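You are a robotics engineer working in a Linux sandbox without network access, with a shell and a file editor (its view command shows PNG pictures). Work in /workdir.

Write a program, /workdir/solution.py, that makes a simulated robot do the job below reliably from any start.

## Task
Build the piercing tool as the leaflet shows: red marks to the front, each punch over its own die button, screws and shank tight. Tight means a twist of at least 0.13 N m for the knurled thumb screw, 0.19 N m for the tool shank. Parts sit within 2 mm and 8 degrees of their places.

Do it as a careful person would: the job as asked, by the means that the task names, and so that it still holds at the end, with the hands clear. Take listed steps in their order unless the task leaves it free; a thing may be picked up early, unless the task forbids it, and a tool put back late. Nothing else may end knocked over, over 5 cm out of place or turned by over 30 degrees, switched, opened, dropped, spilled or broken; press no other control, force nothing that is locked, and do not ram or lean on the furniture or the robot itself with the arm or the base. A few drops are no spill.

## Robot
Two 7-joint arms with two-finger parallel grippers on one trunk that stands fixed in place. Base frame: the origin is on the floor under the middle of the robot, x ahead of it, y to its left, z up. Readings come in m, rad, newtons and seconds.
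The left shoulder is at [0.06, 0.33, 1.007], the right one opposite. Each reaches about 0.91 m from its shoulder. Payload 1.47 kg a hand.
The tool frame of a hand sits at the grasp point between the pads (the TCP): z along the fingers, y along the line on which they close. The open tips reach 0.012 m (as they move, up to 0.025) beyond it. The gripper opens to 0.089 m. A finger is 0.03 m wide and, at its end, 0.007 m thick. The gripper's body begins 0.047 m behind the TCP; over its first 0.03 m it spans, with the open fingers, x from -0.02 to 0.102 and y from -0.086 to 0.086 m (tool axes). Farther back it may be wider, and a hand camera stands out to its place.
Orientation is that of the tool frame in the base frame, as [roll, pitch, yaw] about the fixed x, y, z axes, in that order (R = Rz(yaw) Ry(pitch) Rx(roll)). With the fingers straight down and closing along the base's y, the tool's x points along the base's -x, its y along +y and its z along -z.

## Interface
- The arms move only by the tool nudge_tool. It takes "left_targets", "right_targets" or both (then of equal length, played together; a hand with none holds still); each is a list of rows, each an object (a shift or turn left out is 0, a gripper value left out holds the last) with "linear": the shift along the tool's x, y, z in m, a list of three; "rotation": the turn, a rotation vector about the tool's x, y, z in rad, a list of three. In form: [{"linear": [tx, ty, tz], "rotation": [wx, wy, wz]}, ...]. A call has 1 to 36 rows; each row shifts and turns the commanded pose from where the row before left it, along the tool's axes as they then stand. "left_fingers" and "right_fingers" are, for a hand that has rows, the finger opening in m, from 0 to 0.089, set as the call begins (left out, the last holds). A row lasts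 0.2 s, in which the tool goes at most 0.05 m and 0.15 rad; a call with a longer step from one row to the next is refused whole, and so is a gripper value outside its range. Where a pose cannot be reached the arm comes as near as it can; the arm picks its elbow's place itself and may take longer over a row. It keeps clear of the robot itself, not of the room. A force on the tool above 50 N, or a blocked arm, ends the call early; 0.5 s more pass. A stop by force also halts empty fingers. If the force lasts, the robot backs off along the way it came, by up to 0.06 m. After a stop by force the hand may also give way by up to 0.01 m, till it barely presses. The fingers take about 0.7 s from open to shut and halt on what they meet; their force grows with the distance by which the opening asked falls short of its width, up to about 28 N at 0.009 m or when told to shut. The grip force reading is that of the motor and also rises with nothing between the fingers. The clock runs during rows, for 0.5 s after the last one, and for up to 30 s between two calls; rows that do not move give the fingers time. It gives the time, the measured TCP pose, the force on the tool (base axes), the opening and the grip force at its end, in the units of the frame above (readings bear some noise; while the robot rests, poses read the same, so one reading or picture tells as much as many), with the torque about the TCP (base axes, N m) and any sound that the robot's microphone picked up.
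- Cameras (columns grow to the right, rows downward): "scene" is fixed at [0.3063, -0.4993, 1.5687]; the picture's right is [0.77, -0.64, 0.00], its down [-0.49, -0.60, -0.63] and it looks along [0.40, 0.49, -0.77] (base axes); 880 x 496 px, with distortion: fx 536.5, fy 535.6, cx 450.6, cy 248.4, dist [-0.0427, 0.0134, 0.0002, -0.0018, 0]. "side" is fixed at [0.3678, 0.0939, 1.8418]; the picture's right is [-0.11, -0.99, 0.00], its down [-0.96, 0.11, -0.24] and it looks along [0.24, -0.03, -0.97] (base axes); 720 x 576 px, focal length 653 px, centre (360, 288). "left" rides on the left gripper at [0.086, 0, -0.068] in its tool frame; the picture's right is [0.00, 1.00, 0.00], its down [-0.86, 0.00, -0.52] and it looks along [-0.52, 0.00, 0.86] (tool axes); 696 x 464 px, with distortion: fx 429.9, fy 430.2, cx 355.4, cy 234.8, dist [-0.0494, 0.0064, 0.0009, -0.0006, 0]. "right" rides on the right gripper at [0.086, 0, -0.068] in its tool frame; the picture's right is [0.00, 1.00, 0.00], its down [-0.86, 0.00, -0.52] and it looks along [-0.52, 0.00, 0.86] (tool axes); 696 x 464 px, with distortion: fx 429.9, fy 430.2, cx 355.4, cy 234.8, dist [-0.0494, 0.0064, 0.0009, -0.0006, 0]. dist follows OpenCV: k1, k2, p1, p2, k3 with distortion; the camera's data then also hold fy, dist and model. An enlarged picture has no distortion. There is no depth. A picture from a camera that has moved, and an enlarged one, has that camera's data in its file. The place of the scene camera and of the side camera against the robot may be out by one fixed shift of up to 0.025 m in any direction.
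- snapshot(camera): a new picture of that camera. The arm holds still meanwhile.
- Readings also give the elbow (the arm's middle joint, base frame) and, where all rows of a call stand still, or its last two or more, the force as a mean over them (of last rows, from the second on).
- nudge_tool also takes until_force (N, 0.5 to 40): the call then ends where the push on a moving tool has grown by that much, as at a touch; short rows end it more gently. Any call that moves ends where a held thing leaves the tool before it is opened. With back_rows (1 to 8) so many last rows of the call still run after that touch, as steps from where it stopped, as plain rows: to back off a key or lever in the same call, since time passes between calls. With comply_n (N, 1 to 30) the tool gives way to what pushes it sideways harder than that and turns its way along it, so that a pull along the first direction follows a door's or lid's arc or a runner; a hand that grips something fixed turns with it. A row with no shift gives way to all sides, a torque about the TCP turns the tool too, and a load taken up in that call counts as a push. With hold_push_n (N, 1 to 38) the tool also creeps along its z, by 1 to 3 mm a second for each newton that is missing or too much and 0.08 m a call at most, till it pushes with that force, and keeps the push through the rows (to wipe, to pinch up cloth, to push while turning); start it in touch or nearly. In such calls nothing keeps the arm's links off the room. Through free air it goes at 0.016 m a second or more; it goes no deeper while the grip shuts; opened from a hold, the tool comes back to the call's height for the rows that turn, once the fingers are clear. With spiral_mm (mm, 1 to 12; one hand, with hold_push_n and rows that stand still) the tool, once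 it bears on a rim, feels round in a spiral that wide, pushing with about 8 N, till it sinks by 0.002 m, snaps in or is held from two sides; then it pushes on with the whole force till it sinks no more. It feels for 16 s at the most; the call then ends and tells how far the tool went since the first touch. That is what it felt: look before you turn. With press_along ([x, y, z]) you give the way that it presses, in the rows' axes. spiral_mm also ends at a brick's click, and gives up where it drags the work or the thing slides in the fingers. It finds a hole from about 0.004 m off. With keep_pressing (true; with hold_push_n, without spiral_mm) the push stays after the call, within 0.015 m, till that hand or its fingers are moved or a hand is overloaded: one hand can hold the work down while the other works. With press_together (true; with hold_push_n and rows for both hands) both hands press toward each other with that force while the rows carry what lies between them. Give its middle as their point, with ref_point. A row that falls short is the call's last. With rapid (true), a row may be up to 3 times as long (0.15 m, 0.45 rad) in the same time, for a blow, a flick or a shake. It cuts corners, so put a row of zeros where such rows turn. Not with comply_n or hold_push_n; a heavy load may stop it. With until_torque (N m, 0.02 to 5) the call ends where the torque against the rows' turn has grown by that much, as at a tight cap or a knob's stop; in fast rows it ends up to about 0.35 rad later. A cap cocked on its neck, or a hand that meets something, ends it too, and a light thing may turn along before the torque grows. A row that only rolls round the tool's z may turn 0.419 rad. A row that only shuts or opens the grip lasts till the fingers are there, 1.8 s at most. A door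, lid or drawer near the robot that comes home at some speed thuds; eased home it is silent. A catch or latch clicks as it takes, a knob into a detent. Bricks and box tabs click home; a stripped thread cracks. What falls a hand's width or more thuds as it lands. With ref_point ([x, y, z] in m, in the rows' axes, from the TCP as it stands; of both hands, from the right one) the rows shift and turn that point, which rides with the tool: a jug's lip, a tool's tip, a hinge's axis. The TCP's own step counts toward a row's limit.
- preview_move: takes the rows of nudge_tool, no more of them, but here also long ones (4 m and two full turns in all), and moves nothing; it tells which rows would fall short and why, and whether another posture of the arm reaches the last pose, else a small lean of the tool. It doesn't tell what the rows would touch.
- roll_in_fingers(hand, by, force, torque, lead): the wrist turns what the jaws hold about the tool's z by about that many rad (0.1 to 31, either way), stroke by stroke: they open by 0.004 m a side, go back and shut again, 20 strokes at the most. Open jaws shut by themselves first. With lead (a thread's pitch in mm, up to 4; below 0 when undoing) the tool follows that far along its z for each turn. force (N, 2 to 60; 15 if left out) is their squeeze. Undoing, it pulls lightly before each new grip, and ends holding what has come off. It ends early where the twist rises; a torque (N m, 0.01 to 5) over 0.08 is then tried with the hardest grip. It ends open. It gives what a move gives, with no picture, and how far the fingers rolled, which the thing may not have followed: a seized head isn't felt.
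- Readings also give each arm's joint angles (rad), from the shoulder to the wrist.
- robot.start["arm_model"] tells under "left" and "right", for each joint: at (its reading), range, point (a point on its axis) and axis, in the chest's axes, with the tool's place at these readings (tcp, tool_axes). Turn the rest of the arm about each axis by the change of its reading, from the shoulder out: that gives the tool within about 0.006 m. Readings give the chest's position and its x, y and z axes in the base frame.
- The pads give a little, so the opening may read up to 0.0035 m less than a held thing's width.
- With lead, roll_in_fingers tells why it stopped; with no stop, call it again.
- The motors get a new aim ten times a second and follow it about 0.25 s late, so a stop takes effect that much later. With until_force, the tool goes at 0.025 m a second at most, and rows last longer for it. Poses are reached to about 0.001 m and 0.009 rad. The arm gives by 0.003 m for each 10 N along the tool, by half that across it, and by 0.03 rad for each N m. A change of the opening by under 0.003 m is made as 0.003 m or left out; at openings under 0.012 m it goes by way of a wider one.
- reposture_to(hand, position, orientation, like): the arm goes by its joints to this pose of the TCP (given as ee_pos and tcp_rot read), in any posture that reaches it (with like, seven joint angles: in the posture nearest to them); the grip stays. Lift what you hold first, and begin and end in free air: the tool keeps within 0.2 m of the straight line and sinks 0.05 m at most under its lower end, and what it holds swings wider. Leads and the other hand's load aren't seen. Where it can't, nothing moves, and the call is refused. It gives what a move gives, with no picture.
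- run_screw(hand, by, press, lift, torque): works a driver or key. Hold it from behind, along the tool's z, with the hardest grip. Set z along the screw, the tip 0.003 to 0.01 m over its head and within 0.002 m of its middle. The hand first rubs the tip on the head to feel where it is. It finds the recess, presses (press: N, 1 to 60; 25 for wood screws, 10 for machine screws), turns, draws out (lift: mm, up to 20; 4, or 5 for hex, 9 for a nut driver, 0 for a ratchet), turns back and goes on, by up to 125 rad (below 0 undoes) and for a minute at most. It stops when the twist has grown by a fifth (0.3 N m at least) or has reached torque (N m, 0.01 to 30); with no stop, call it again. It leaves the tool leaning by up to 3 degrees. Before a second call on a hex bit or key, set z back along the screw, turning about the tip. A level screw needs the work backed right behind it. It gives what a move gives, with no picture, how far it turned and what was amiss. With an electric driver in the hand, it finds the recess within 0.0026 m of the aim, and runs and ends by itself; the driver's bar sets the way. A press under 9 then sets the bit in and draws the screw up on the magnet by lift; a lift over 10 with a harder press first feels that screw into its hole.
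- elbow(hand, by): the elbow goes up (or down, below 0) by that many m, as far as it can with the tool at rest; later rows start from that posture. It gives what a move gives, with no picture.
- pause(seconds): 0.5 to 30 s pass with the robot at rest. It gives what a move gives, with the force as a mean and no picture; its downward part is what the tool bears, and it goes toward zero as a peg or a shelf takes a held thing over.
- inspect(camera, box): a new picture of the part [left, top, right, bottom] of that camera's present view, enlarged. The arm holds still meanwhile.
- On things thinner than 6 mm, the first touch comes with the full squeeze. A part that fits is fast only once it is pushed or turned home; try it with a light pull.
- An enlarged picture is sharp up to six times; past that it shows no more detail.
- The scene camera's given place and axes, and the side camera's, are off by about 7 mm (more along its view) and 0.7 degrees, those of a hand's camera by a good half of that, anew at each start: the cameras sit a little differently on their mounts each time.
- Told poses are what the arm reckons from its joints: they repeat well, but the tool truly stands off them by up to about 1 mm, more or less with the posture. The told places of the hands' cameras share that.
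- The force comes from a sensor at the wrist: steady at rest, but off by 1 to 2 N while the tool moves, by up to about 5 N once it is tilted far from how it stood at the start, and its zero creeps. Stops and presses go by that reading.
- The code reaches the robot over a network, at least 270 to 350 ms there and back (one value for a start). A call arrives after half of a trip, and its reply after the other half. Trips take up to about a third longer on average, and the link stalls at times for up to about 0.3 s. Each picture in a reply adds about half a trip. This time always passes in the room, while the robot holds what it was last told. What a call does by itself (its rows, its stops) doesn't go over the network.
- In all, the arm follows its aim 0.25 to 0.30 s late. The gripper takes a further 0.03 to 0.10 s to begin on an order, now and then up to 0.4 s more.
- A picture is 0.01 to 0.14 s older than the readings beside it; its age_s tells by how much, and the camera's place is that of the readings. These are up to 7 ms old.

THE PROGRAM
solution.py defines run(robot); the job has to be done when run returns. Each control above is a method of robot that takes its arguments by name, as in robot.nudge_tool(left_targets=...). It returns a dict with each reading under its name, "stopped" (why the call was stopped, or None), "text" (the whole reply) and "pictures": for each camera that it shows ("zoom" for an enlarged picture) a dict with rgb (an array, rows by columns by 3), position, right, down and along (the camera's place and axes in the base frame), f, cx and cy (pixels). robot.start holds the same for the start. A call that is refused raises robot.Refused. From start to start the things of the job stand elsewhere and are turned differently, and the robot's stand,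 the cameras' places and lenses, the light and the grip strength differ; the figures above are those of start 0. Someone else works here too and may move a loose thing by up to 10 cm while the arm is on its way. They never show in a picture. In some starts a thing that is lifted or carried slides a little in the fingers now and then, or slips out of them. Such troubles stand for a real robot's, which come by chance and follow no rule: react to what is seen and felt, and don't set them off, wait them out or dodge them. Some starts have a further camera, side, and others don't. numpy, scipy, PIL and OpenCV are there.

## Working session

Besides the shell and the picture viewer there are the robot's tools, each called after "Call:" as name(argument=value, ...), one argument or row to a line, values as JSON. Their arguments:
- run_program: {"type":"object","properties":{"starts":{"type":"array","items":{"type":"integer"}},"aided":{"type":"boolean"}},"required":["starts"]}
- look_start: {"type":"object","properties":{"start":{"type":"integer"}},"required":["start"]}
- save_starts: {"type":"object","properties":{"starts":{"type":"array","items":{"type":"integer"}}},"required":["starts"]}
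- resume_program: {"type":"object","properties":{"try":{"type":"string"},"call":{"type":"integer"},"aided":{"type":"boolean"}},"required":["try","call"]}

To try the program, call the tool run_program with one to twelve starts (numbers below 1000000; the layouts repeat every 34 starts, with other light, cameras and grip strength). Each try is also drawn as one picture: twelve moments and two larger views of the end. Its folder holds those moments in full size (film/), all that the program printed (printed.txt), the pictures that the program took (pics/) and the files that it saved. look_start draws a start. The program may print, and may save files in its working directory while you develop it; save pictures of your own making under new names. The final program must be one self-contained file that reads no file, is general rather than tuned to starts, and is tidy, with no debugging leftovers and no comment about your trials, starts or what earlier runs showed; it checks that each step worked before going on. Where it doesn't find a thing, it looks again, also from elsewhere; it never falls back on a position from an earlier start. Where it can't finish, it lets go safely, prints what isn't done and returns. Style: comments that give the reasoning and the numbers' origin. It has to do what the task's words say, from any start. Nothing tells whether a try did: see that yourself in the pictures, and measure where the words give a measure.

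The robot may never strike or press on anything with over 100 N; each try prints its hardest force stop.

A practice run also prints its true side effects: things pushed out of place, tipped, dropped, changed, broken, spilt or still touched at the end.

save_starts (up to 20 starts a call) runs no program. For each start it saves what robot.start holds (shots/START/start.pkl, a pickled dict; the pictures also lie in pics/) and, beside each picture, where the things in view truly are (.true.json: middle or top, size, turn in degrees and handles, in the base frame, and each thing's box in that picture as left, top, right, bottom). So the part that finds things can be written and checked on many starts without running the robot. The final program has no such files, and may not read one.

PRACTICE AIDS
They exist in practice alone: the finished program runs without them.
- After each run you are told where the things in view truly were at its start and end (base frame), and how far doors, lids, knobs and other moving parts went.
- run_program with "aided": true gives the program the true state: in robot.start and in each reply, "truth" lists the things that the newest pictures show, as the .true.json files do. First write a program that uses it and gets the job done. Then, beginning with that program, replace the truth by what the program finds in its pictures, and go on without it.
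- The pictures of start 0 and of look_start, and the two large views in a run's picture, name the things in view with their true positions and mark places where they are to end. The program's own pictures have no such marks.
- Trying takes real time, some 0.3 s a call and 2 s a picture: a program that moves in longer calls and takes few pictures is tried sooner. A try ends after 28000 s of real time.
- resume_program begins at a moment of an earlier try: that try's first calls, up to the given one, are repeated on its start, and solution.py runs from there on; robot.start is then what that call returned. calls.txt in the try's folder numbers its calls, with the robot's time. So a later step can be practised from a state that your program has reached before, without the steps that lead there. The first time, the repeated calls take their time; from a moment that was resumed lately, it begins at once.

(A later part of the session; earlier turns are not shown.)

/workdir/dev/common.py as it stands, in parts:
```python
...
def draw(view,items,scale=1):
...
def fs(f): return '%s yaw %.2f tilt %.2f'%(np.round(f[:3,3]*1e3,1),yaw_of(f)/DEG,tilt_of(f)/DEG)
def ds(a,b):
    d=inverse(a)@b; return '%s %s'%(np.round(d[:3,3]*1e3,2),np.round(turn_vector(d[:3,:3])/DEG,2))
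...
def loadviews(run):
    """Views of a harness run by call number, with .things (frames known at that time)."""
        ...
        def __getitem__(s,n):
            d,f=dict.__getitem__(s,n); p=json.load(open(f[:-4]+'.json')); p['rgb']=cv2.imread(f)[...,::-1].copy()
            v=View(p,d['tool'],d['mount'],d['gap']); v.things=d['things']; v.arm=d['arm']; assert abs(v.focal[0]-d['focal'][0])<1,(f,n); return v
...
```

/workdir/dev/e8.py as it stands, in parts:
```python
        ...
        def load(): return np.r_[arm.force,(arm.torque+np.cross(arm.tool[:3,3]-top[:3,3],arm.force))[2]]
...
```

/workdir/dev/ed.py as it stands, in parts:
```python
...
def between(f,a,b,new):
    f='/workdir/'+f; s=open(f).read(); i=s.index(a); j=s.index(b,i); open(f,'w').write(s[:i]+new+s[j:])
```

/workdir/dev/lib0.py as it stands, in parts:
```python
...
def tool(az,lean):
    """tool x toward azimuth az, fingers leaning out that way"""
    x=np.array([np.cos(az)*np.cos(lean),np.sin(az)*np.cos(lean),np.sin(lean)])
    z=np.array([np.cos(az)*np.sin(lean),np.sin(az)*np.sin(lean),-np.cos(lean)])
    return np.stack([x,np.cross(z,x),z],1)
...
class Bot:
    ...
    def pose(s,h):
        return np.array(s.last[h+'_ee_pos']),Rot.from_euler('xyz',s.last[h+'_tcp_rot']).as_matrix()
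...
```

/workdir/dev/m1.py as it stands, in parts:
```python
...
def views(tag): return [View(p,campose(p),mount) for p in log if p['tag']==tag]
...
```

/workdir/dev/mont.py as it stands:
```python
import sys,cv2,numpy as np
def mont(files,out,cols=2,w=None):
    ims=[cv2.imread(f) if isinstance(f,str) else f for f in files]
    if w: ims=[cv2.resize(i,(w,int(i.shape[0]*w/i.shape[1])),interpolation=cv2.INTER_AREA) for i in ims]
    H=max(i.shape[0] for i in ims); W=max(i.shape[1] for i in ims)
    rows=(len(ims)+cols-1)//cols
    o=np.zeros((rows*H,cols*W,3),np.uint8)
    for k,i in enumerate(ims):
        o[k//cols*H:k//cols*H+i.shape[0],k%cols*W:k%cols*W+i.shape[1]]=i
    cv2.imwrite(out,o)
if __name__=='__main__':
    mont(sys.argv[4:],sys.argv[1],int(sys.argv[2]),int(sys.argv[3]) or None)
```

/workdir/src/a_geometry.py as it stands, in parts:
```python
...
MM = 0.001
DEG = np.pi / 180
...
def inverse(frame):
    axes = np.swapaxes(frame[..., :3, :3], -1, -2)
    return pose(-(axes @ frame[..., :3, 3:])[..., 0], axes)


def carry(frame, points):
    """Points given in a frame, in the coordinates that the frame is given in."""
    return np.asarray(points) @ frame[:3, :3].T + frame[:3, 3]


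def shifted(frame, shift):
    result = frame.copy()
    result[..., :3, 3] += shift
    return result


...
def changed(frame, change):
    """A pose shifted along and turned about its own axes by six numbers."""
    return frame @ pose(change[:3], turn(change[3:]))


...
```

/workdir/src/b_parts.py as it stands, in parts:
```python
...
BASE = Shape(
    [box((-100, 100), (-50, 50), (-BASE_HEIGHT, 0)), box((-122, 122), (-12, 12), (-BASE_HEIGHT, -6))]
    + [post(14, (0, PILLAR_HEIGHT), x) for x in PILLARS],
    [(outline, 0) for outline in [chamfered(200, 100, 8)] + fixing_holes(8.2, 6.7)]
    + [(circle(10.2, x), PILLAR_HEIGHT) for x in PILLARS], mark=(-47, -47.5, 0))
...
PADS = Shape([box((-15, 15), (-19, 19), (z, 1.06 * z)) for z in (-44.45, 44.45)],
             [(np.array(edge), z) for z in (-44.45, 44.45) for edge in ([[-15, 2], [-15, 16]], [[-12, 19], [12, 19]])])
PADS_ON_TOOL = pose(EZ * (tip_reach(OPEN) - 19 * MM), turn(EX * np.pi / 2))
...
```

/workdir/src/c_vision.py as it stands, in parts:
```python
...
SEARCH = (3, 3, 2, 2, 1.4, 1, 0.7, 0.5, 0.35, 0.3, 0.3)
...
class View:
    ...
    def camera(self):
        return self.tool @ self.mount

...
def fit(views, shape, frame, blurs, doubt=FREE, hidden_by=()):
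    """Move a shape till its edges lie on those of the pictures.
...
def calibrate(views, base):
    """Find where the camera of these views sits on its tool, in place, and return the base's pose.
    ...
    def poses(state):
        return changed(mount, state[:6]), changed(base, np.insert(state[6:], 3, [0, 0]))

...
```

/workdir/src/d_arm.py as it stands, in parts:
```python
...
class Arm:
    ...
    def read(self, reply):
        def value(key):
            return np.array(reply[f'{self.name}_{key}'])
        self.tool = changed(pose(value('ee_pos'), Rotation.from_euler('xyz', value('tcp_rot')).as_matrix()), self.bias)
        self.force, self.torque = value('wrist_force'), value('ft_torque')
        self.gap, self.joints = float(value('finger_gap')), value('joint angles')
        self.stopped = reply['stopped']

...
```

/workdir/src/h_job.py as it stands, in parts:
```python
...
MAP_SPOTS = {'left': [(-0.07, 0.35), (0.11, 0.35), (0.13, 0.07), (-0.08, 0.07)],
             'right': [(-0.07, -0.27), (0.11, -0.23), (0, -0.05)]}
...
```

```bash
cd /workdir; cat dev/h.py dev/common.py dev/e5.py dev/e12.py dev/ed.py dev/build.sh dev/state.sh dev/sum.sh; nproc; free -g
```

```text
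# ---- development harness
import pickle,time,base64,zlib,traceback
np.set_printoptions(precision=2,suppress=True,linewidth=200)
def fs(f): return 'None' if f is None else '%s yaw %.2f tilt %.2f'%(np.round(f[:3,3]*1e3,1),yaw_of(f)/DEG,tilt_of(f)/DEG)
def ds(a,b):
    d=difference(a,b); return '%s %s'%(np.round(d[:3]*1e3,2),np.round(d[3:]/DEG,2))
def desc(c,part):
    if c is None: return 'none'
    g=c.tool; take=part.frame@g; push=isinstance(c,Push); goal=c.end if push else c.place.frame; put=shifted(take,c.way[-1]) if push else goal@g; w=0 if push else c.width
    return '%s %.1f %s az%.0f l%.0f at %s w%.0f d%.1f spare %.0f %.0f tw %.0f %.0f to %s y%.0f'%('PUSH' if push else '',c.cost,c.arm.name[0],np.arctan2(g[0,1],-g[1,1])/DEG,np.arcsin(g[2,0])/DEG,np.round((g@[0,0,tip_reach(w),1])[:3]*1e3).astype(int),w*1e3,0 if push else c.drop*1e3,c.arm.spare_reach(take)*1e3,c.arm.spare_reach(put)*1e3,c.arm.twist(take)/DEG,c.arm.twist(put)/DEG,np.round(goal[:3,3]*1e3).astype(int),wrap(yaw_of(goal)/DEG+90,360))
class Proxy:
    def __init__(s,robot,n=0): s.r=robot; s.n=n; s.start=robot.start; s.Refused=robot.Refused; s.last=robot.start; s.truth={}
    def __getattr__(s,k):
        f=getattr(s.r,k)
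        def call(**kw):
            s.n+=1; r=f(**kw); s.last=r
            h=kw.get('hand') or ('left' if 'left_targets' in kw else 'right' if 'right_targets' in kw else None)
            if h:
                t=' | '.join(l for l in r['text'].split('\n') if not l.startswith(('left_','right_','time','chest','truth')) and 'joints allow' not in l)[:260]
                print(s.n,r['time'],k[:5],h[0],len(kw.get(h+'_targets',[])),{a:b for a,b in kw.items() if not a.endswith('targets') and a not in('position','orientation','like','hand')},np.round(np.array(r[h+'_ee_pos'])*1e3,1),np.array(r[h+'_joint angles']),'F',np.array(r[h+'_wrist_force']),'T',np.array(r[h+'_ft_torque']),'gap',r[h+'_finger_gap'],t,file=TRACE,flush=True)
            for t in r.get('truth') or []: s.truth[t['name']]=t
            return r
        return call
DEV={}; TRACE=open('trace.txt','w')
LOG=open('log.txt','w')
def note(*a,view=None,shape=None,frame=None,hidden=()):
    r=DEV['r']; print(r.n,*a,file=LOG,flush=True)
    if view is not None:
        im=view.rgb[...,::-1].astype(np.uint8).copy()
        if shape is not None:
            pts,ac,f,w,_=measure_edges(view,shape,frame,0.3*MM,list(hidden)+view.fingers)
            for p,ww in zip(view.project(pts),w):
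                cv2.circle(im,(int(p[0]*16),int(p[1]*16)),16,(0,int(255*min(1,ww*2)),int(255*max(0,1-ww*2))),-1,cv2.LINE_AA,4)
        cv2.putText(im,'%d %s'%(r.n,a[0]),(4,18),0,0.6,(0,255,255),2)
        cv2.imwrite('n%04d_%s.jpg'%(r.n,a[0].split()[0]),im)
def snapshot_state(job):
    st={'things':{n:{k:v for k,v in vars(t).items() if k not in ('shape','grips','side_grips','thread','name','seat','guide','entry','drop','turns','twist','leading')} for n,t in job.scene.things.items()},
        'scene':{k:v for k,v in vars(job.scene).items() if k not in('things','parts','base')},
        'arms':[{k:v for k,v in vars(a).items() if k not in('robot','wide_view')} for a in job.arms],
        'pics':[{'f':a.wide_view.focal[0],'fy':a.wide_view.focal[1],'cx':a.wide_view.centre[0]+.5,'cy':a.wide_view.centre[1]+.5,'dist':a.wide_view.lens} for a in job.arms],
        'job':{k:v for k,v in vars(job).items() if k not in('robot','scene','arms','left','right','held','arm') and not callable(v)},'arm':job.arm.name,
        'held':job.held and job.held.name,'n':job.robot.n}
    pickle.dump(st,open('state_%04d.pkl'%job.robot.n,'wb'))
def make_job(robot):
    if 'STATE' not in globals():
        DEV['r']=Proxy(robot); return Job(DEV['r'])
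    st=pickle.loads(zlib.decompress(base64.b64decode(STATE))); r=DEV['r']=Proxy(robot,st['n'])
    job=Job.__new__(Job); job.robot=r; job.scene=Scene(); vars(job.scene).update(st['scene']); vars(job).update(st['job'])
    for n,d in st['things'].items(): vars(job.scene.things[n]).update(d)
    job.arms=[]
    for d,p in zip(st['arms'],st['pics']):
        a=Arm.__new__(Arm); a.bias=np.zeros(6); a.load=None; a.offsets={}; vars(a).update(d); a.robot=r; p['rgb']=np.zeros((a.size[1],a.size[0],3)); a.wide_view=View(p,a.tool,a.mount,a.gap); job.arms.append(a)
    job.arms.sort(key=lambda a:a.side); job.right,job.left=job.arms
    for a in job.arms:
        if 'fence' not in vars(a): a.fence=0.55
    job.arm=job.left if st.get('arm')=='left' else job.right; job.troubles=0; job.held=job.scene.things.get(st['held']); return job
_look=Arm.look
VIEWS=[]
def look(self,*a,**k):
    v=_look(self,*a,**k)
    VIEWS.append(dict(n=self.robot.n,arm=self.name,tool=v.tool,mount=self.mount.copy(),told=self.told_mount,gap=v.gap,in_hand=DEV['job'].in_hand if 'job' in DEV else None,held=DEV['job'].held and DEV['job'].held.name,focal=v.focal,centre=v.centre,lens=v.lens,
        things={n:None if t.frame is None else t.frame.copy() for n,t in DEV['job'].scene.things.items()} if 'job' in DEV else None))
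    return v
Arm.look=look
def guarded(body):
    def run(robot):
        job=DEV['job']=make_job(robot)
        try: body(job)
        except Exception: note(traceback.format_exc()); print(traceback.format_exc()[-600:])
        pickle.dump(VIEWS,open('views.pkl','wb')); note('END')
    return run
import sys,glob,pickle,json,os,time
src=''.join(open(f).read() for f in sorted(glob.glob('/workdir/src/[a-z]_*.py')))
exec(compile(src,'solution_src','exec'))
sys.path.insert(0,'/workdir/dev')
from mont import mont
np.set_printoptions(precision=3,suppress=True,linewidth=160)
def campose(p):
    u,_,vt=np.linalg.svd(np.stack([p['right'],p['down'],p['along']],1)); return pose(p['position'],u@vt)
def draw(view,items,scale=1):
    im=view.rgb[...,::-1].astype(np.uint8).copy()
    if scale!=1: im=cv2.resize(im,None,fx=scale,fy=scale,interpolation=cv2.INTER_CUBIC)
    for it in items:
        shape,frame=it[:2]; hid=it[2] if len(it)>2 else ()
        pts,ac,f,w,_=measure_edges(view,shape,frame,0.4*MM,list(hid)+(view.fingers if shape is not PADS else []))
        if len(pts)==0: continue
        for p,ww in zip(view.project(pts),w):
            q=((p+0.5)*scale-0.5)*16
            cv2.circle(im,(int(q[0]),int(q[1])),14,(0,int(255*min(1,ww*2)),int(255*max(0,1-ww*2))),-1,cv2.LINE_AA,4)
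    return im
def loadpics(run):
    out=[]
    for f in sorted(glob.glob(run+'/pics/*.png')):
        p=json.load(open(f[:-4]+'.json')); p['rgb']=cv2.imread(f)[...,::-1].copy(); p['file']=os.path.basename(f); out.append(p)
    return out
def asview(d):
    v=View.__new__(View); v.__dict__.update(d); return v
def rectify(v,frame,xr,yr,ppm=4,grid=10,gamma=1):
    xs=np.arange(xr[0],xr[1],1/ppm); ys=np.arange(yr[1],yr[0],-1/ppm)
    X,Y=np.meshgrid(xs,ys); P=carry(frame,np.stack([X,Y,0*X],-1)*MM)
    im=(255*(sample(v.rgb,v.project(P))/255)**gamma)[...,::-1].astype(np.uint8).copy(); o=im.copy()
    for x in range(int(np.ceil(xr[0]/grid))*grid,int(xr[1]),grid):
        u=int((x-xr[0])*ppm); cv2.line(o,(u,0),(u,9999),(0,255,255) if x else (0,0,255),1)
    for y in range(int(np.ceil(yr[0]/grid))*grid,int(yr[1]),grid):
        u=int((yr[1]-y)*ppm); cv2.line(o,(0,u),(9999,u),(0,255,255) if y else (0,0,255),1)
    im=cv2.addWeighted(im,0.78,o,0.22,0)
    for x in range(int(np.ceil(xr[0]/grid/2))*grid*2,int(xr[1]),2*grid): cv2.putText(im,str(x),(int((x-xr[0])*ppm),12),0,0.4,(0,0,255),1)
    for y in range(int(np.ceil(yr[0]/grid/2))*grid*2,int(yr[1]),2*grid): cv2.putText(im,str(y),(0,int((yr[1]-y)*ppm)),0,0.4,(0,0,255),1)
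    return im
def loadlog(run):
    log,truth=pickle.load(open(run+'/log.pkl','rb')); out=[]; mounts={}
    for name,tag,d in log:
        v=asview(d); v.rgb=v.rgb.astype(np.float32); v.tone=np.log(cv2.GaussianBlur(v.rgb,(0,0),0.8)+25); v.fingers=[q.moved(v.tool) for q in finger_solids(v.gap)]
        v.told=v.mount.copy(); v.mount=mounts.setdefault(name,v.mount.copy()); v.arm=name; v.tag=tag; out.append(v)
    return out,truth
def fs(f): return '%s yaw %.2f tilt %.2f'%(np.round(f[:3,3]*1e3,1),yaw_of(f)/DEG,tilt_of(f)/DEG)
def ds(a,b):
    d=inverse(a)@b; return '%s %s'%(np.round(d[:3,3]*1e3,2),np.round(turn_vector(d[:3,:3])/DEG,2))
def load_job(run,n):
    g=dict(globals()); import io,builtins,base64,zlib
    h=open('/workdir/dev/h.py').read().replace("open('trace.txt','w')","sys.stdout").replace("open('log.txt','w')","sys.stdout")
    exec(compile(h,'h','exec'),globals())
    globals()['STATE']=base64.b64encode(zlib.compress(open(f'{run}/state_{n:04d}.pkl','rb').read()))
    class R: start={}; Refused=Exception
    return make_job(R())
def loadviews(run):
    """Views of a harness run by call number, with .things (frames known at that time)."""
    vs=pickle.load(open(run+'/views.pkl','rb')); files=sorted(glob.glob(run+'/pics/*.png'),key=lambda f:int(os.path.basename(f).split('_')[0]))
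    files=[f for f in files if not os.path.basename(f).startswith('000')][-len(vs):]
    class L(dict):
        def __getitem__(s,n):
            d,f=dict.__getitem__(s,n); p=json.load(open(f[:-4]+'.json')); p['rgb']=cv2.imread(f)[...,::-1].copy()
            v=View(p,d['tool'],d['mount'],d['gap']); v.things=d['things']; v.arm=d['arm']; assert abs(v.focal[0]-d['focal'][0])<1,(f,n); return v
    return L({d['n']:(d,f) for d,f in zip(vs,files)})
@guarded
def run(job):
    if job.scene.base.frame is None:
        job.survey()
        for th in job.scene.things.values():
            if th.name not in TRAY_PLACES: note(th.name,fs(th.frame))
        for a in job.arms: note(a.name,ds(a.told_mount,a.mount))
    for part in job.scene.parts:
        if part.done: continue
        snapshot_state(job)
        if not job.fit_part(part): break
    snapshot_state(job); job.stand_clear(); print('undone',[p.name for p in job.scene.parts if not p.done][:2])
@guarded
def run(job):
    job.survey()
    for th in job.scene.things.values():
        if th.name not in TRAY_PLACES: note(th.name,fs(th.frame))
    for a in job.arms: note(a.name,ds(a.told_mount,a.mount),'base',fs(job.scene.base.frame@a.offsets['base']))
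    snapshot_state(job)
def sub(f,a,b,n=1):
    f='/workdir/'+f; s=open(f).read(); assert s.count(a)>=1,(f,a); open(f,'w').write(s.replace(a,b,n))
def between(f,a,b,new):
    f='/workdir/'+f; s=open(f).read(); i=s.index(a); j=s.index(b,i); open(f,'w').write(s[:i]+new+s[j:])
#!/bin/bash
# usage: build.sh [extra files]; concatenates the sources into solution.py
cd /workdir; cat src/[a-z]_*.py "$@" > solution.py; python3 -m py_compile solution.py && rm -rf __pycache__; date
#!/bin/bash
# usage: state.sh RUN N  -> dev/st.py
cd /workdir; python3 -c "
import sys,zlib,base64
print('STATE=',base64.b64encode(zlib.compress(open('$1/state_%04d.pkl'%$2,'rb').read())))" > dev/st.py
#!/bin/bash
# usage: sum.sh RUN  -> plans, troubles and odd calls of a harness run
cd /workdir; d=$(ls -d runs/$1* | tail -1); echo $d
grep -E "^[0-9]+ ((left|right|round|square|oblong|triangular|packing|die|stripper|punch|backing|tool) [a-z ]+ (PUSH)? ?[0-9]|TROUBLE|strokes|no route|pressed|pushed|set down|last stroke|Traceback|END)" $d/log.txt | cut -c1-${2:-150}
grep -E "blocked|force on the tool|left the tool|thud|crack|slid" $d/trace.txt | sed -E 's/\[[^]]*\]//g' | cut -c1-220 | head -${3:-12}
tail -1 $d/trace.txt | cut -c1-12
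2
               total        used        free      shared  buff/cache   available
Mem:               3           0           3           0           0           3
Swap:              0           0           0
```

```bash
cd /workdir; cat runs/037_start9/log.txt | cut -c1-160; cat runs/037_start5/log.txt | cut -c1-160; ls runs/037_start9 runs/037_start9/pics | head -80; python3 - <<'E'
exec(open('dev/common.py').read())
for run in ('runs/037_start9','runs/037_start5'):
    V=loadviews(run)
    for n in V: 
        d=dict.__getitem__(V,n)[0]; print(n,d['arm'],fs(d['tool']), d['things']['base'] is not None and fs(d['things']['base']))
E
```

```text
39 base [710.2 -24.7 761.7] yaw -90.14 tilt 0.00
39 tray [ 690.7 -266.6  763.5] yaw -94.70 tilt 0.00
39 rack [793.2 313.6 725. ] yaw -96.53 tilt 0.00
39 stand [561.5  31.  739.6] yaw -87.88 tilt 0.00
39 leaflet [898.5 -65.5 743.7] yaw -80.50 tilt 0.00
39 packing plate [661.7 325.5 755.3] yaw -96.13 tilt 2.29
39 die plate [747.4 316.  754. ] yaw -96.35 tilt 1.20
39 stripper plate [816.8 276.1 754.5] yaw -94.87 tilt 5.09
39 punch holder [738.5 120.  744. ] yaw 179.81 tilt 13.28
39 backing plate [560.3  30.8 756.4] yaw -86.90 tilt 0.93
39 right [-1.02 -0.28 -3.68] [-0.12  0.26  0.2 ] base [710.9 -20.2 761.3] yaw -89.97 tilt 0.00
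39 left [ 1.48 -3.97 -1.19] [-0.18  0.42  0.3 ] base [710.2 -24.7 761.7] yaw -90.14 tilt 0.00
39 END
38 base [710.9  29.5 761.5] yaw -89.98 tilt 0.00
38 tray None
38 rack [730.  363.4 738.5] yaw -88.60 tilt 0.00
38 stand [589.  135.1 739.5] yaw -106.74 tilt 0.00
38 leaflet [914.5 -71.5 743.5] yaw -82.00 tilt 0.00
38 packing plate [597.1 359.2 755.9] yaw -88.57 tilt 0.52
38 die plate [682.9 361.6 756. ] yaw -88.52 tilt 1.01
38 stripper plate [783.7 309.5 753.5] yaw -60.92 tilt 13.48
38 punch holder [891.1 405.3 750.5] yaw -97.53 tilt 8.64
38 backing plate [588.3 134.5 757.9] yaw -106.84 tilt 1.40
38 right [ 1.    6.87 -0.28] [ 0.88 -0.4  -0.9 ] base [710.2  28.7 751.8] yaw -89.10 tilt 0.00
38 left [-1.5   0.22 -4.15] [-0.   -0.18  0.05] base [710.9  29.5 761.5] yaw -89.98 tilt 0.00
38 END
runs/037_start9:
calls.txt
film
film.png
log.txt
pics
printed.txt
solution.py
state_0039.pkl
trace.txt
views.pkl

runs/037_start9/pics:
000_left.json
000_left.png
000_right.json
000_right.png
000_scene.json
000_scene.png
000_side.json
000_side.png
005_right.json
005_right.png
009_right.json
009_right.png
012_right.json
012_right.png
014_right.json
014_right.png
017_right.json
017_right.png
019_right.json
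019_right.png
022_right.json
022_right.png
025_right.json
025_right.png
029_left.json
029_left.png
032_left.json
032_left.png
034_left.json
034_left.png
037_left.json
037_left.png
039_left.json
039_left.png
042_left.json
042_left.png
046_left.json
046_left.png
049_left.json
049_left.png
4 right [ 660.4   28.5 1016.3] yaw -0.07 tilt 148.76 False
7 right [ 601.7 -291.7 1016.3] yaw 0.10 tilt 148.84 [711.4 -19.8 757.6] yaw -89.76 tilt 0.00
9 right [ 749.  -251.3 1009.4] yaw -0.00 tilt 142.12 [711.4 -19.8 757.6] yaw -89.76 tilt 0.00
11 right [ 671.3  -71.2 1017. ] yaw 0.04 tilt 148.92 [711.4 -19.8 757.6] yaw -89.76 tilt 0.00
13 right [671.5  42.7 925.1] yaw -5.27 tilt 148.93 [711.4 -19.8 757.6] yaw -89.76 tilt 0.00
15 right [641.7 -64.3 894.5] yaw 24.56 tilt 125.14 [711.4 -19.8 757.6] yaw -89.76 tilt 0.00
17 right [ 687.5 -111.   925.1] yaw 51.02 tilt 148.57 [711.4 -19.8 757.6] yaw -89.76 tilt 0.00
20 right [690.8 -12.4 928.5] yaw 26.73 tilt 167.89 [711.4 -19.8 757.6] yaw -89.76 tilt 0.00
23 left [ 602.2  328.  1016.6] yaw 0.02 tilt 148.95 [710.9 -20.2 761.3] yaw -89.97 tilt 0.00
25 left [ 748.9  327.9 1009.4] yaw 0.14 tilt 141.93 [710.9 -20.2 761.3] yaw -89.97 tilt 0.00
27 left [ 768.5   48.7 1010.6] yaw 0.04 tilt 141.95 [710.9 -20.2 761.3] yaw -89.97 tilt 0.00
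29 left [ 592.3   49.2 1017.3] yaw -0.11 tilt 148.85 [710.9 -20.2 761.3] yaw -89.97 tilt 0.00
31 left [671.9 -82.9 928.8] yaw 2.85 tilt 148.85 [710.9 -20.2 761.3] yaw -89.97 tilt 0.00
33 left [644.3  26.5 899. ] yaw -27.21 tilt 125.15 [710.9 -20.2 761.3] yaw -89.97 tilt 0.00
36 left [687.5  69.9 928.8] yaw -54.10 tilt 148.95 [710.9 -20.2 761.3] yaw -89.97 tilt 0.00
39 left [691.3 -29.3 931.1] yaw -29.95 tilt 167.87 [710.9 -20.2 761.3] yaw -89.97 tilt 0.00
4 right [ 662.9   30.5 1019.3] yaw -0.09 tilt 149.08 False
7 right [ 604.8 -242.3 1019.6] yaw -0.07 tilt 149.06 [711.9  27.5 749.5] yaw -89.98 tilt 0.00
9 right [ 751.  -201.7 1012.8] yaw -0.15 tilt 142.13 [711.9  27.5 749.5] yaw -89.98 tilt 0.00
11 right [ 673.6  -22.3 1019.4] yaw -0.07 tilt 148.83 [711.9  27.5 749.5] yaw -89.98 tilt 0.00
13 right [673.4  89.7 920. ] yaw -1.99 tilt 149.27 [711.9  27.5 749.5] yaw -89.98 tilt 0.00
15 right [644.5 -20.6 894.2] yaw 27.97 tilt 124.77 [711.9  27.5 749.5] yaw -89.98 tilt 0.00
17 right [689.7 -63.4 919.4] yaw 54.43 tilt 148.89 [711.9  27.5 749.5] yaw -89.98 tilt 0.00
20 right [693.5  37.3 921.9] yaw 30.11 tilt 168.15 [711.9  27.5 749.5] yaw -89.98 tilt 0.00
23 left [ 602.4  380.1 1018.4] yaw -0.22 tilt 149.16 [710.2  28.7 751.8] yaw -89.10 tilt 0.00
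25 left [ 748.7  379.5 1011.2] yaw 0.12 tilt 141.98 [710.2  28.7 751.8] yaw -89.10 tilt 0.00
27 left [ 769.1   99.8 1011.3] yaw 0.15 tilt 142.02 [710.2  28.7 751.8] yaw -89.10 tilt 0.00
29 left [ 592.1   99.6 1017.3] yaw -0.09 tilt 148.78 [710.2  28.7 751.8] yaw -89.10 tilt 0.00
31 left [672.6 -34.9 919.2] yaw 5.94 tilt 148.88 [710.2  28.7 751.8] yaw -89.10 tilt 0.00
33 left [641.6  71.6 894.1] yaw -23.40 tilt 125.33 [710.2  28.7 751.8] yaw -89.10 tilt 0.00
35 left [685.4 119.  920. ] yaw -50.33 tilt 149.03 [710.2  28.7 751.8] yaw -89.10 tilt 0.00
38 left [691.   20.8 922.3] yaw -26.30 tilt 168.08 [710.2  28.7 751.8] yaw -89.10 tilt 0.00
```

```bash
cd /workdir; cat >> dev/common.py <<'E'
def survey_views(run):
    """(first views, {arm: (wide, close)}) of a survey, with trimmed tool poses and the told mounts."""
    V=loadviews(run); ns=sorted(V); vs=[V[n] for n in ns]; raw=[dict.__getitem__(V,n)[0] for n in ns]
    st=pickle.load(open(sorted(glob.glob(run+'/state_*.pkl'))[0],'rb')); arms={a['name']:a for a in st['arms']}
    first=[v for v in vs if v.things['base'] is None]; out={}; k=len(first)
    for name,nw in (('right',len(MAP_SPOTS['right'])),('left',len(MAP_SPOTS['left']))):
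        mine=vs[k:k+nw+4]; mount=mine[0].mount.copy()
        for v,d in zip(mine,raw[k:]):
            v.tool=v.tool@d['told']@inverse(arms[name]['told_mount']); v.mount=mount
        out[name]=(mine[:nw],mine[nw:]); k+=nw+4
    return first,out
E
cat > dev/m34.py <<'E'
exec(open('/workdir/dev/common.py').read())
run,name=sys.argv[1:3]
first,S=survey_views('runs/037_start'+run)
wide,close=S[name]; base=close[0].things['base']; print(fs(base))
ims=[]
for view in close+wide[-1:]:
    bare=copy(view); bare.fingers=[]
    items=[]
    for shape,guess in ((BASE,base),(PADS,view.tool@PADS_ON_TOOL)):
        f=fit([view if shape is BASE else bare],shape,guess,SEARCH,(0.01,)*3+(0.02,)*3)
        print('base' if shape is BASE else '   pads',round(f.support,2),fs(f.frame) if shape is BASE else ds(guess,f.frame))
        items.append((shape,f.frame))
    cv2.imwrite('v/c%d.png'%len(ims),draw(view,items)); ims.append('v/c%d.png'%len(ims))
os.system('python3 dev/mont.py v/c.png 3 660 '+' '.join(ims))
E
python3 dev/m34.py 5 right; cp v/c.png v/c5.png; python3 dev/m34.py 9 left
```

```text
[711.9  27.5 749.5] yaw -89.98 tilt 0.00
base 0.84 [710.8  27.5 749.9] yaw -90.08 tilt 0.22
   pads 0.55 [4.41 2.01 0.87] [ 0.03 -0.06 -0.01]
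base 0.84 [717.3  30.1 751.1] yaw -90.14 tilt 0.28
   pads 0.53 [4.18 2.06 0.86] [ 0.06 -0.1  -0.1 ]
base 0.91 [714.9  29.7 749.8] yaw -90.08 tilt 0.29
   pads 0.54 [5.21 1.32 1.27] [ 0.05 -0.08 -0.11]
base 0.89 [710.1  26.1 750.2] yaw -89.94 tilt 0.28
   pads 0.55 [4.28 2.01 0.85] [ 0.09 -0.1  -0.09]
base 0.86 [711.3  26.7 749.3] yaw -90.02 tilt 0.22
   pads 0.54 [4.5  1.88 0.93] [ 0.   -0.02  0.04]
[710.9 -20.2 761.3] yaw -89.97 tilt 0.00
base 0.87 [706.6 -16.1 759.1] yaw -89.90 tilt 0.48
   pads 0.97 [-3.36 -0.87  2.94] [ 0.14 -0.12  0.3 ]
base 0.41 [710.9 -20.4 759.6] yaw -89.80 tilt 0.75
   pads 0.98 [-3.36 -0.79  3.01] [ 0.12 -0.02  0.19]
base 0.46 [712.5 -19.9 758.8] yaw -89.80 tilt 0.19
   pads 0.94 [-3.29 -0.71  3.04] [ 0.14 -0.17  0.31]
base 0.41 [709.3 -20.8 760.5] yaw -89.97 tilt 0.36
   pads 0.98 [-3.5  -0.84  3.01] [0.06 0.03 0.19]
base 0.48 [705.1 -16.7 770. ] yaw -89.85 tilt 0.78
   pads 0.99 [-3.32 -0.86  2.96] [ 0.15 -0.04  0.19]
```

View /workdir/v/c.png

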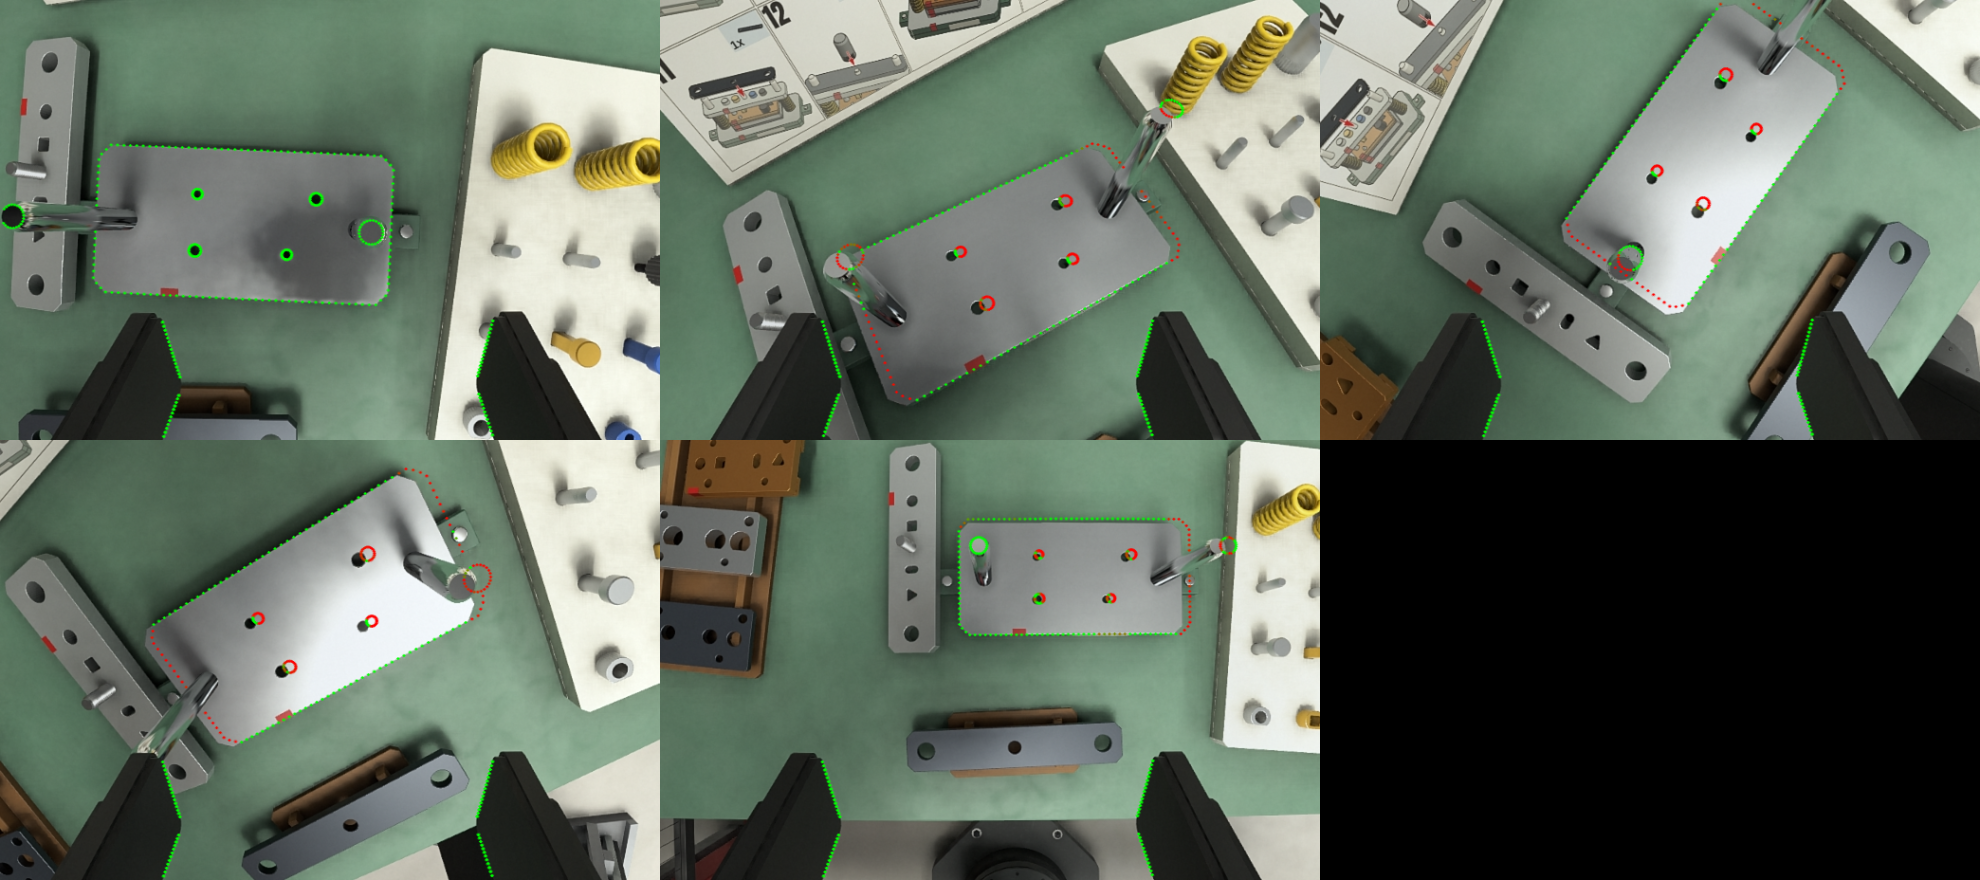

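```bash
cd /workdir; python3 - <<'E'
exec(open('dev/ed.py').read())
between('src/c_vision.py','def calibrate(views, base):','    def poses(state):','''def calibrate(views, base):
    """Find where the camera of these views sits on its tool, in place, and return the base's pose.

    Each view shows the level base from another side, and the open pads at their known
    place. Told poses are off by up to 1 mm and bevels blur the base's size, hence its
    distance, so every sighting is allowed that much for itself.
    """
    mount, sightings = views[0].mount, []
    # A camera sits some 4 mm off its told place, which is more than one search reaches.
    starts = [pose()] + [pose(way * 6 * MM) for way in np.vstack([np.eye(3), -np.eye(3)])]
    for view in views:
        bare = copy(view)
        bare.fingers = []
        for shape, guess in ((BASE, base), (PADS, view.tool @ PADS_ON_TOOL)):
            found = max((fit([view if shape is BASE else bare], shape, guess @ start, SEARCH, (0.01,) * 3 + (0.02,) * 3)
                         for start in starts), key=lambda found: found.support)
            sight = np.r_[carry(inverse(found.frame), view.camera[:3, 3]), 0, 0, 0] * 0.008
            slack = np.diag(np.square([0.5 * MM] * 3 + [DEG, DEG, 0.1 * DEG if shape is BASE else DEG]))
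            # A true fit finds over 0.8 of the edges, one that has slipped along the long ones about half.
            if found.support > 0.62:
                weigh = np.linalg.cholesky(np.linalg.inv(found.spread + slack + np.outer(sight, sight))).T
                sightings.append((view.tool, inverse(view.camera) @ found.frame, shape is BASE, weigh))

''')
E
cat > dev/m35.py <<'E'
exec(open('/workdir/dev/common.py').read())
rng=np.random.default_rng(int(sys.argv[1])); k=float(sys.argv[2])
_fit=fit
for run in sys.argv[3:]:
    first,S=survey_views(run)
    for name,(wide,close) in S.items():
        base=close[0].things['base']; m=close[0].mount; m0=m.copy()
        m[:]=changed(m,rng.normal(size=6)*np.repeat([3*MM,0.3*DEG],3)*k); base=shifted(base,rng.normal(size=3)*3*MM*k)
        for it in range(2):
            t=time.time(); base=calibrate(close+wide[-1:],base)
            sup=[round(fit([v],BASE,base,(0.5,),(1e-5,)*6).support,2) for v in close+wide[-1:]]
            print(run[5:],name,it,fs(base),ds(m0,m),np.array(sup),'%.1fs'%(time.time()-t))
E
python3 dev/m35.py 0 0 runs/037_*
```

```text
037_start10 right 0 [710.4  79.9 761.2] yaw -90.07 tilt 0.00 [ 3.13 -1.   -3.16] [-0.24 -0.04 -0.32] [0.7  0.71 0.78 0.76 0.75] 1.8s
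037_start10 right 1 [710.3  79.8 761.2] yaw -90.08 tilt 0.00 [ 3.1  -1.09 -3.19] [-0.27 -0.02 -0.31] [0.7  0.71 0.78 0.76 0.75] 1.8s
037_start10 left 0 [710.5  79.7 760.9] yaw -90.03 tilt 0.00 [ 2.53 -1.29  5.08] [ 0.19 -0.16  0.08] [0.81 0.74 0.8  0.83 0.74] 1.8s
037_start10 left 1 [710.5  79.7 760.9] yaw -90.05 tilt 0.00 [ 2.64 -1.22  5.1 ] [ 0.22 -0.19  0.11] [0.81 0.74 0.8  0.83 0.73] 1.8s
037_start11 right 0 [712.   30.4 761.8] yaw -89.90 tilt 0.00 [-3.55  0.33  2.09] [ 0.11  0.43 -0.16] [0.79 0.81 0.85 0.82 0.84] 1.9s
037_start11 right 1 [712.1  30.4 761.7] yaw -89.90 tilt 0.00 [-3.68  0.27  2.23] [ 0.11  0.47 -0.16] [0.79 0.8  0.85 0.82 0.84] 2.0s
037_start11 left 0 [710.5  30.1 760.4] yaw -89.91 tilt 0.00 [-3.51 -1.39  3.35] [ 0.   -0.11 -0.39] [0.8  0.79 0.8  0.85 0.79] 1.7s
037_start11 left 1 [710.3  30.2 760.5] yaw -89.86 tilt 0.00 [-3.56 -1.45  3.4 ] [-0.04 -0.1  -0.43] [0.8  0.78 0.81 0.85 0.78] 1.7s
037_start15 right 0 [709.9 -21.1 760.1] yaw -90.16 tilt 0.00 [-4.82 -0.53 -1.43] [-0.28  0.08  0.24] [0.67 0.6  0.71 0.72 0.75] 1.7s
037_start15 right 1 [709.8 -21.2 760.1] yaw -90.16 tilt 0.00 [-4.9  -0.63 -1.41] [-0.32  0.1   0.25] [0.66 0.59 0.72 0.71 0.75] 1.7s
037_start15 left 0 [710.8 -20.1 761. ] yaw -90.03 tilt 0.00 [ 0.3   0.74 -1.42] [-0.18  0.05 -0.13] [0.81 0.81 0.84 0.84 0.78] 1.7s
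037_start15 left 1 [710.7 -20.1 761. ] yaw -90.04 tilt 0.00 [ 0.31  0.78 -1.52] [-0.19  0.05 -0.13] [0.81 0.81 0.84 0.85 0.79] 1.7s
037_start5 right 0 [710.6  31.5 760.6] yaw -89.78 tilt 0.00 [ -2.76   1.65 -10.74] [ 0.18 -0.3  -0.28] [0.8  0.82 0.89 0.86 0.85] 1.8s
037_start5 right 1 [710.7  31.5 760.7] yaw -89.77 tilt 0.00 [ -2.68   1.73 -10.79] [ 0.21 -0.31 -0.29] [0.81 0.82 0.89 0.86 0.85] 1.8s
037_start5 left 0 [710.9  29.5 761.5] yaw -89.99 tilt 0.00 [-2.15 -0.34 -4.41] [-0.07 -0.22  0.01] [0.77 0.77 0.82 0.8  0.77] 1.9s
037_start5 left 1 [710.8  29.5 761.4] yaw -90.02 tilt 0.00 [-2.05 -0.37 -4.44] [-0.08 -0.25  0.02] [0.78 0.77 0.82 0.81 0.76] 1.7s
037_start6 right 0 [711.2  30.2 761.7] yaw -89.98 tilt 0.00 [-0.29  1.25  0.57] [-0.25 -0.28 -0.04] [0.7  0.74 0.78 0.72 0.74] 1.8s
037_start6 right 1 [711.2  30.1 761.7] yaw -90.03 tilt 0.00 [-0.23  1.2   0.54] [-0.25 -0.26 -0.  ] [0.71 0.74 0.77 0.74 0.75] 1.7s
037_start6 left 0 [710.7  29.7 761.3] yaw -89.95 tilt 0.00 [ 0.4  -2.64 -4.57] [ 0.07  0.23 -0.05] [0.77 0.79 0.76 0.81 0.73] 1.7s
037_start6 left 1 [710.7  29.7 761.3] yaw -89.93 tilt 0.00 [ 0.28 -2.66 -4.6 ] [ 0.07  0.27 -0.07] [0.77 0.79 0.76 0.81 0.74] 1.6s
037_start7 right 0 [712.5  29.2 761.5] yaw -90.03 tilt 0.00 [ 2.86 -0.85  8.05] [ 0.41 -0.37  0.42] [0.79 0.78 0.83 0.8  0.81] 1.8s
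037_start7 right 1 [712.5  29.3 761.5] yaw -90.08 tilt 0.00 [ 3.15 -0.76  8.1 ] [ 0.44 -0.45  0.48] [0.76 0.79 0.83 0.81 0.81] 1.7s
037_start7 left 0 [710.8  30.  761.1] yaw -90.05 tilt 0.00 [-2.25 -2.67  0.97] [ 0.1  -0.1  -0.15] [0.76 0.82 0.83 0.83 0.79] 1.8s
037_start7 left 1 [710.9  30.1 761.1] yaw -90.01 tilt 0.00 [-2.32 -2.79  1.1 ] [ 0.09 -0.1  -0.18] [0.77 0.8  0.83 0.82 0.77] 1.7s
037_start8 right 0 [710.9 129.6 760.6] yaw -90.05 tilt 0.00 [ 2.21 -3.13  5.94] [-0.22  0.2   0.61] [0.81 0.8  0.83 0.82 0.83] 1.8s
037_start8 right 1 [710.8 129.6 760.6] yaw -90.11 tilt 0.00 [ 2.25 -3.24  5.96] [-0.26  0.2   0.67] [0.82 0.8  0.84 0.83 0.83] 1.9s
037_start8 left 0 [711.6 129.6 761.2] yaw -90.07 tilt 0.00 [ 0.14 -2.27  2.59] [ 0.37  0.61 -0.19] [0.81 0.77 0.82 0.8  0.77] 1.8s
037_start8 left 1 [711.6 129.5 761.4] yaw -90.03 tilt 0.00 [-0.19 -2.19  2.61] [ 0.4   0.7  -0.24] [0.79 0.77 0.81 0.79 0.79] 1.8s
037_start9 right 0 [710.9 -20.2 761.3] yaw -89.96 tilt 0.00 [-0.49  0.92 -3.18] [-0.06  0.3   0.16] [0.77 0.78 0.78 0.78 0.8 ] 1.8s
037_start9 right 1 [710.9 -20.3 761.3] yaw -89.96 tilt 0.00 [-0.62  0.9  -3.19] [-0.07  0.33  0.16] [0.77 0.79 0.78 0.78 0.8 ] 1.7s
037_start9 left 0 [712.2 -20.  761. ] yaw -89.84 tilt 0.00 [ 2.42 -2.27 -1.61] [ 0.62  0.32 -0.01] [0.8  0.56 0.87 0.8  0.84] 1.8s
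037_start9 left 1 [712.4 -20.1 761.1] yaw -89.83 tilt 0.00 [ 2.27 -2.12 -1.65] [ 0.68  0.36 -0.02] [0.78 0.59 0.87 0.77 0.84] 1.7s
```

```bash
cd /workdir; python3 dev/m35.py 1 2 runs/037_* | cut -c1-130
```

```text
037_start10 right 0 [710.7  80.7 760.5] yaw -90.08 tilt 0.00 [ 2.86 -0.93 -3.19] [-0.17  0.04 -0.32] [0.66 0.71 0.67 0.66 0.69] 1.
037_start10 right 1 [710.3  79.8 761.2] yaw -90.07 tilt 0.00 [ 3.09 -1.06 -3.18] [-0.26 -0.03 -0.32] [0.7  0.71 0.78 0.76 0.75] 1.
037_start10 left 0 [710.3  79.7 760.8] yaw -90.02 tilt 0.00 [ 2.56 -1.43  5.1 ] [ 0.13 -0.18  0.07] [0.81 0.72 0.8  0.84 0.73] 1.8
037_start10 left 1 [710.5  79.7 760.9] yaw -90.05 tilt 0.00 [ 2.64 -1.24  5.1 ] [ 0.21 -0.19  0.1 ] [0.81 0.74 0.8  0.83 0.73] 1.8
037_start11 right 0 [696.3  19.  763.5] yaw -90.21 tilt 0.00 [-3.82 -0.1   2.47] [-0.12  0.6   0.05] [0.03 0.06 0.06 0.05 0.06] 1.
037_start11 right 1 [696.3  19.  763.5] yaw -90.21 tilt 0.00 [-3.74 -0.02  2.46] [-0.08  0.52 -0.04] [0.03 0.06 0.06 0.05 0.06] 1.
037_start11 left 0 [713.1  30.8 761.1] yaw -90.12 tilt 0.00 [-2.69 -0.22  2.95] [ 0.68 -0.37 -0.14] [0.79 0.43 0.24 0.43 0.78] 1.9
037_start11 left 1 [710.6  30.1 760.6] yaw -89.94 tilt 0.00 [-3.34 -1.14  3.37] [ 0.09 -0.15 -0.35] [0.79 0.81 0.78 0.84 0.78] 1.8
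037_start15 right 0 [709.4 -30.  757.4] yaw -89.99 tilt 0.00 [-3.82 -0.21 -1.67] [-0.05 -0.41  0.22] [0.08 0.13 0.28 0.26 0.17] 1.
037_start15 right 1 [710.  -21.4 759.9] yaw -90.33 tilt 0.00 [-4.31 -0.6  -1.48] [-0.27 -0.08  0.41] [0.65 0.51 0.68 0.73 0.7 ] 1.
037_start15 left 0 [710.8 -20.3 761.2] yaw -89.98 tilt 0.00 [ 0.03  0.96 -1.51] [-0.12  0.13 -0.19] [0.8  0.83 0.83 0.84 0.79] 1.7
037_start15 left 1 [710.7 -20.2 761. ] yaw -90.03 tilt 0.00 [ 0.24  0.81 -1.52] [-0.18  0.07 -0.14] [0.81 0.82 0.84 0.85 0.79] 1.7
037_start5 right 0 [707.   23.9 742.4] yaw -88.97 tilt 0.00 [4.17 9.5  8.87] [ 0.97 -0.24 -1.1 ] [0.58 0.07 0.2  0.2  0.8 ] 1.7s
037_start5 right 1 [709.9  26.8 745.2] yaw -88.16 tilt 0.00 [ 3.75 11.45  7.08] [ 1.78 -0.58 -1.93] [0.58 0.15 0.31 0.19 0.73] 1.7
037_start5 left 0 [710.8  29.4 761.5] yaw -89.92 tilt 0.00 [-2.54 -0.35 -4.4 ] [-0.08 -0.13 -0.07] [0.76 0.78 0.82 0.8  0.78] 1.7s
037_start5 left 1 [710.8  29.5 761.4] yaw -90.01 tilt 0.00 [-2.12 -0.39 -4.43] [-0.09 -0.23  0.02] [0.77 0.77 0.83 0.82 0.76] 1.6s
037_start6 right 0 [711.8  30.2 761.7] yaw -89.86 tilt 0.00 [-0.25  1.68  0.51] [-0.04 -0.33 -0.15] [0.68 0.72 0.64 0.6  0.73] 1.8
037_start6 right 1 [711.2  30.3 761.7] yaw -90.01 tilt 0.00 [-0.13  1.28  0.55] [-0.22 -0.32 -0.01] [0.7  0.74 0.78 0.73 0.75] 1.7
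037_start6 left 0 [711.1  29.9 761.2] yaw -89.80 tilt 0.00 [ 0.23 -2.81 -4.72] [ 0.11  0.26 -0.2 ] [0.8  0.72 0.72 0.8  0.77] 1.7s
037_start6 left 1 [710.6  29.6 761.4] yaw -89.92 tilt 0.00 [ 0.22 -2.68 -4.57] [ 0.04  0.29 -0.08] [0.77 0.78 0.77 0.81 0.73] 1.8s
037_start7 right 0 [711.8  28.6 761.9] yaw -89.59 tilt 0.00 [1.56 0.51 6.74] [ 0.54 -0.06 -0.07] [0.73 0.74 0.81 0.67 0.77] 1.7s
037_start7 right 1 [712.5  29.3 761.5] yaw -90.05 tilt 0.00 [ 2.93 -0.72  8.09] [ 0.45 -0.4   0.44] [0.78 0.78 0.84 0.8  0.81] 1.6
037_start7 left 0 [710.8  30.  761.1] yaw -90.09 tilt 0.00 [-2.42 -2.86  0.95] [ 0.06 -0.07 -0.1 ] [0.74 0.82 0.82 0.83 0.79] 1.7s
037_start7 left 1 [710.9  30.  761. ] yaw -90.02 tilt 0.00 [-2.33 -2.8   1.09] [ 0.09 -0.09 -0.18] [0.77 0.8  0.83 0.82 0.77] 1.6s
037_start8 right 0 [711.  129.7 760.4] yaw -90.12 tilt 0.00 [ 2.53 -3.13  5.97] [-0.23  0.13  0.69] [0.82 0.8  0.83 0.8  0.83] 1.7
037_start8 right 1 [710.9 129.6 760.6] yaw -90.09 tilt 0.00 [ 2.25 -3.2   5.95] [-0.24  0.19  0.65] [0.82 0.8  0.84 0.83 0.82] 1.6
037_start8 left 0 [712.2 131.6 760.8] yaw -90.22 tilt 0.00 [ 1.18 -1.67  2.51] [ 0.69  0.1  -0.19] [0.73 0.39 0.33 0.58 0.74] 1.7s
037_start8 left 1 [711.7 129.6 761.4] yaw -90.08 tilt 0.00 [ 0.08 -2.07  2.61] [ 0.45  0.63 -0.2 ] [0.8  0.76 0.81 0.79 0.79] 1.6s
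037_start9 right 0 [710.9 -20.2 761.3] yaw -89.97 tilt 0.00 [-0.39  0.86 -3.21] [-0.07  0.27  0.19] [0.77 0.79 0.78 0.78 0.8 ] 1.7
037_start9 right 1 [710.9 -20.3 761.3] yaw -89.96 tilt 0.00 [-0.61  0.9  -3.19] [-0.07  0.33  0.16] [0.77 0.78 0.78 0.78 0.79] 1.6
037_start9 left 0 [713.  -18.1 759.6] yaw -89.63 tilt 0.00 [ 3.25 -2.76 -1.36] [ 0.25 -0.18 -0.16] [0.38 0.74 0.85 0.38 0.33] 1.7s
037_start9 left 1 [712.3 -20.  761. ] yaw -89.85 tilt 0.00 [ 2.52 -2.24 -1.62] [ 0.63  0.3  -0.  ] [0.8  0.57 0.88 0.79 0.85] 1.7s
```

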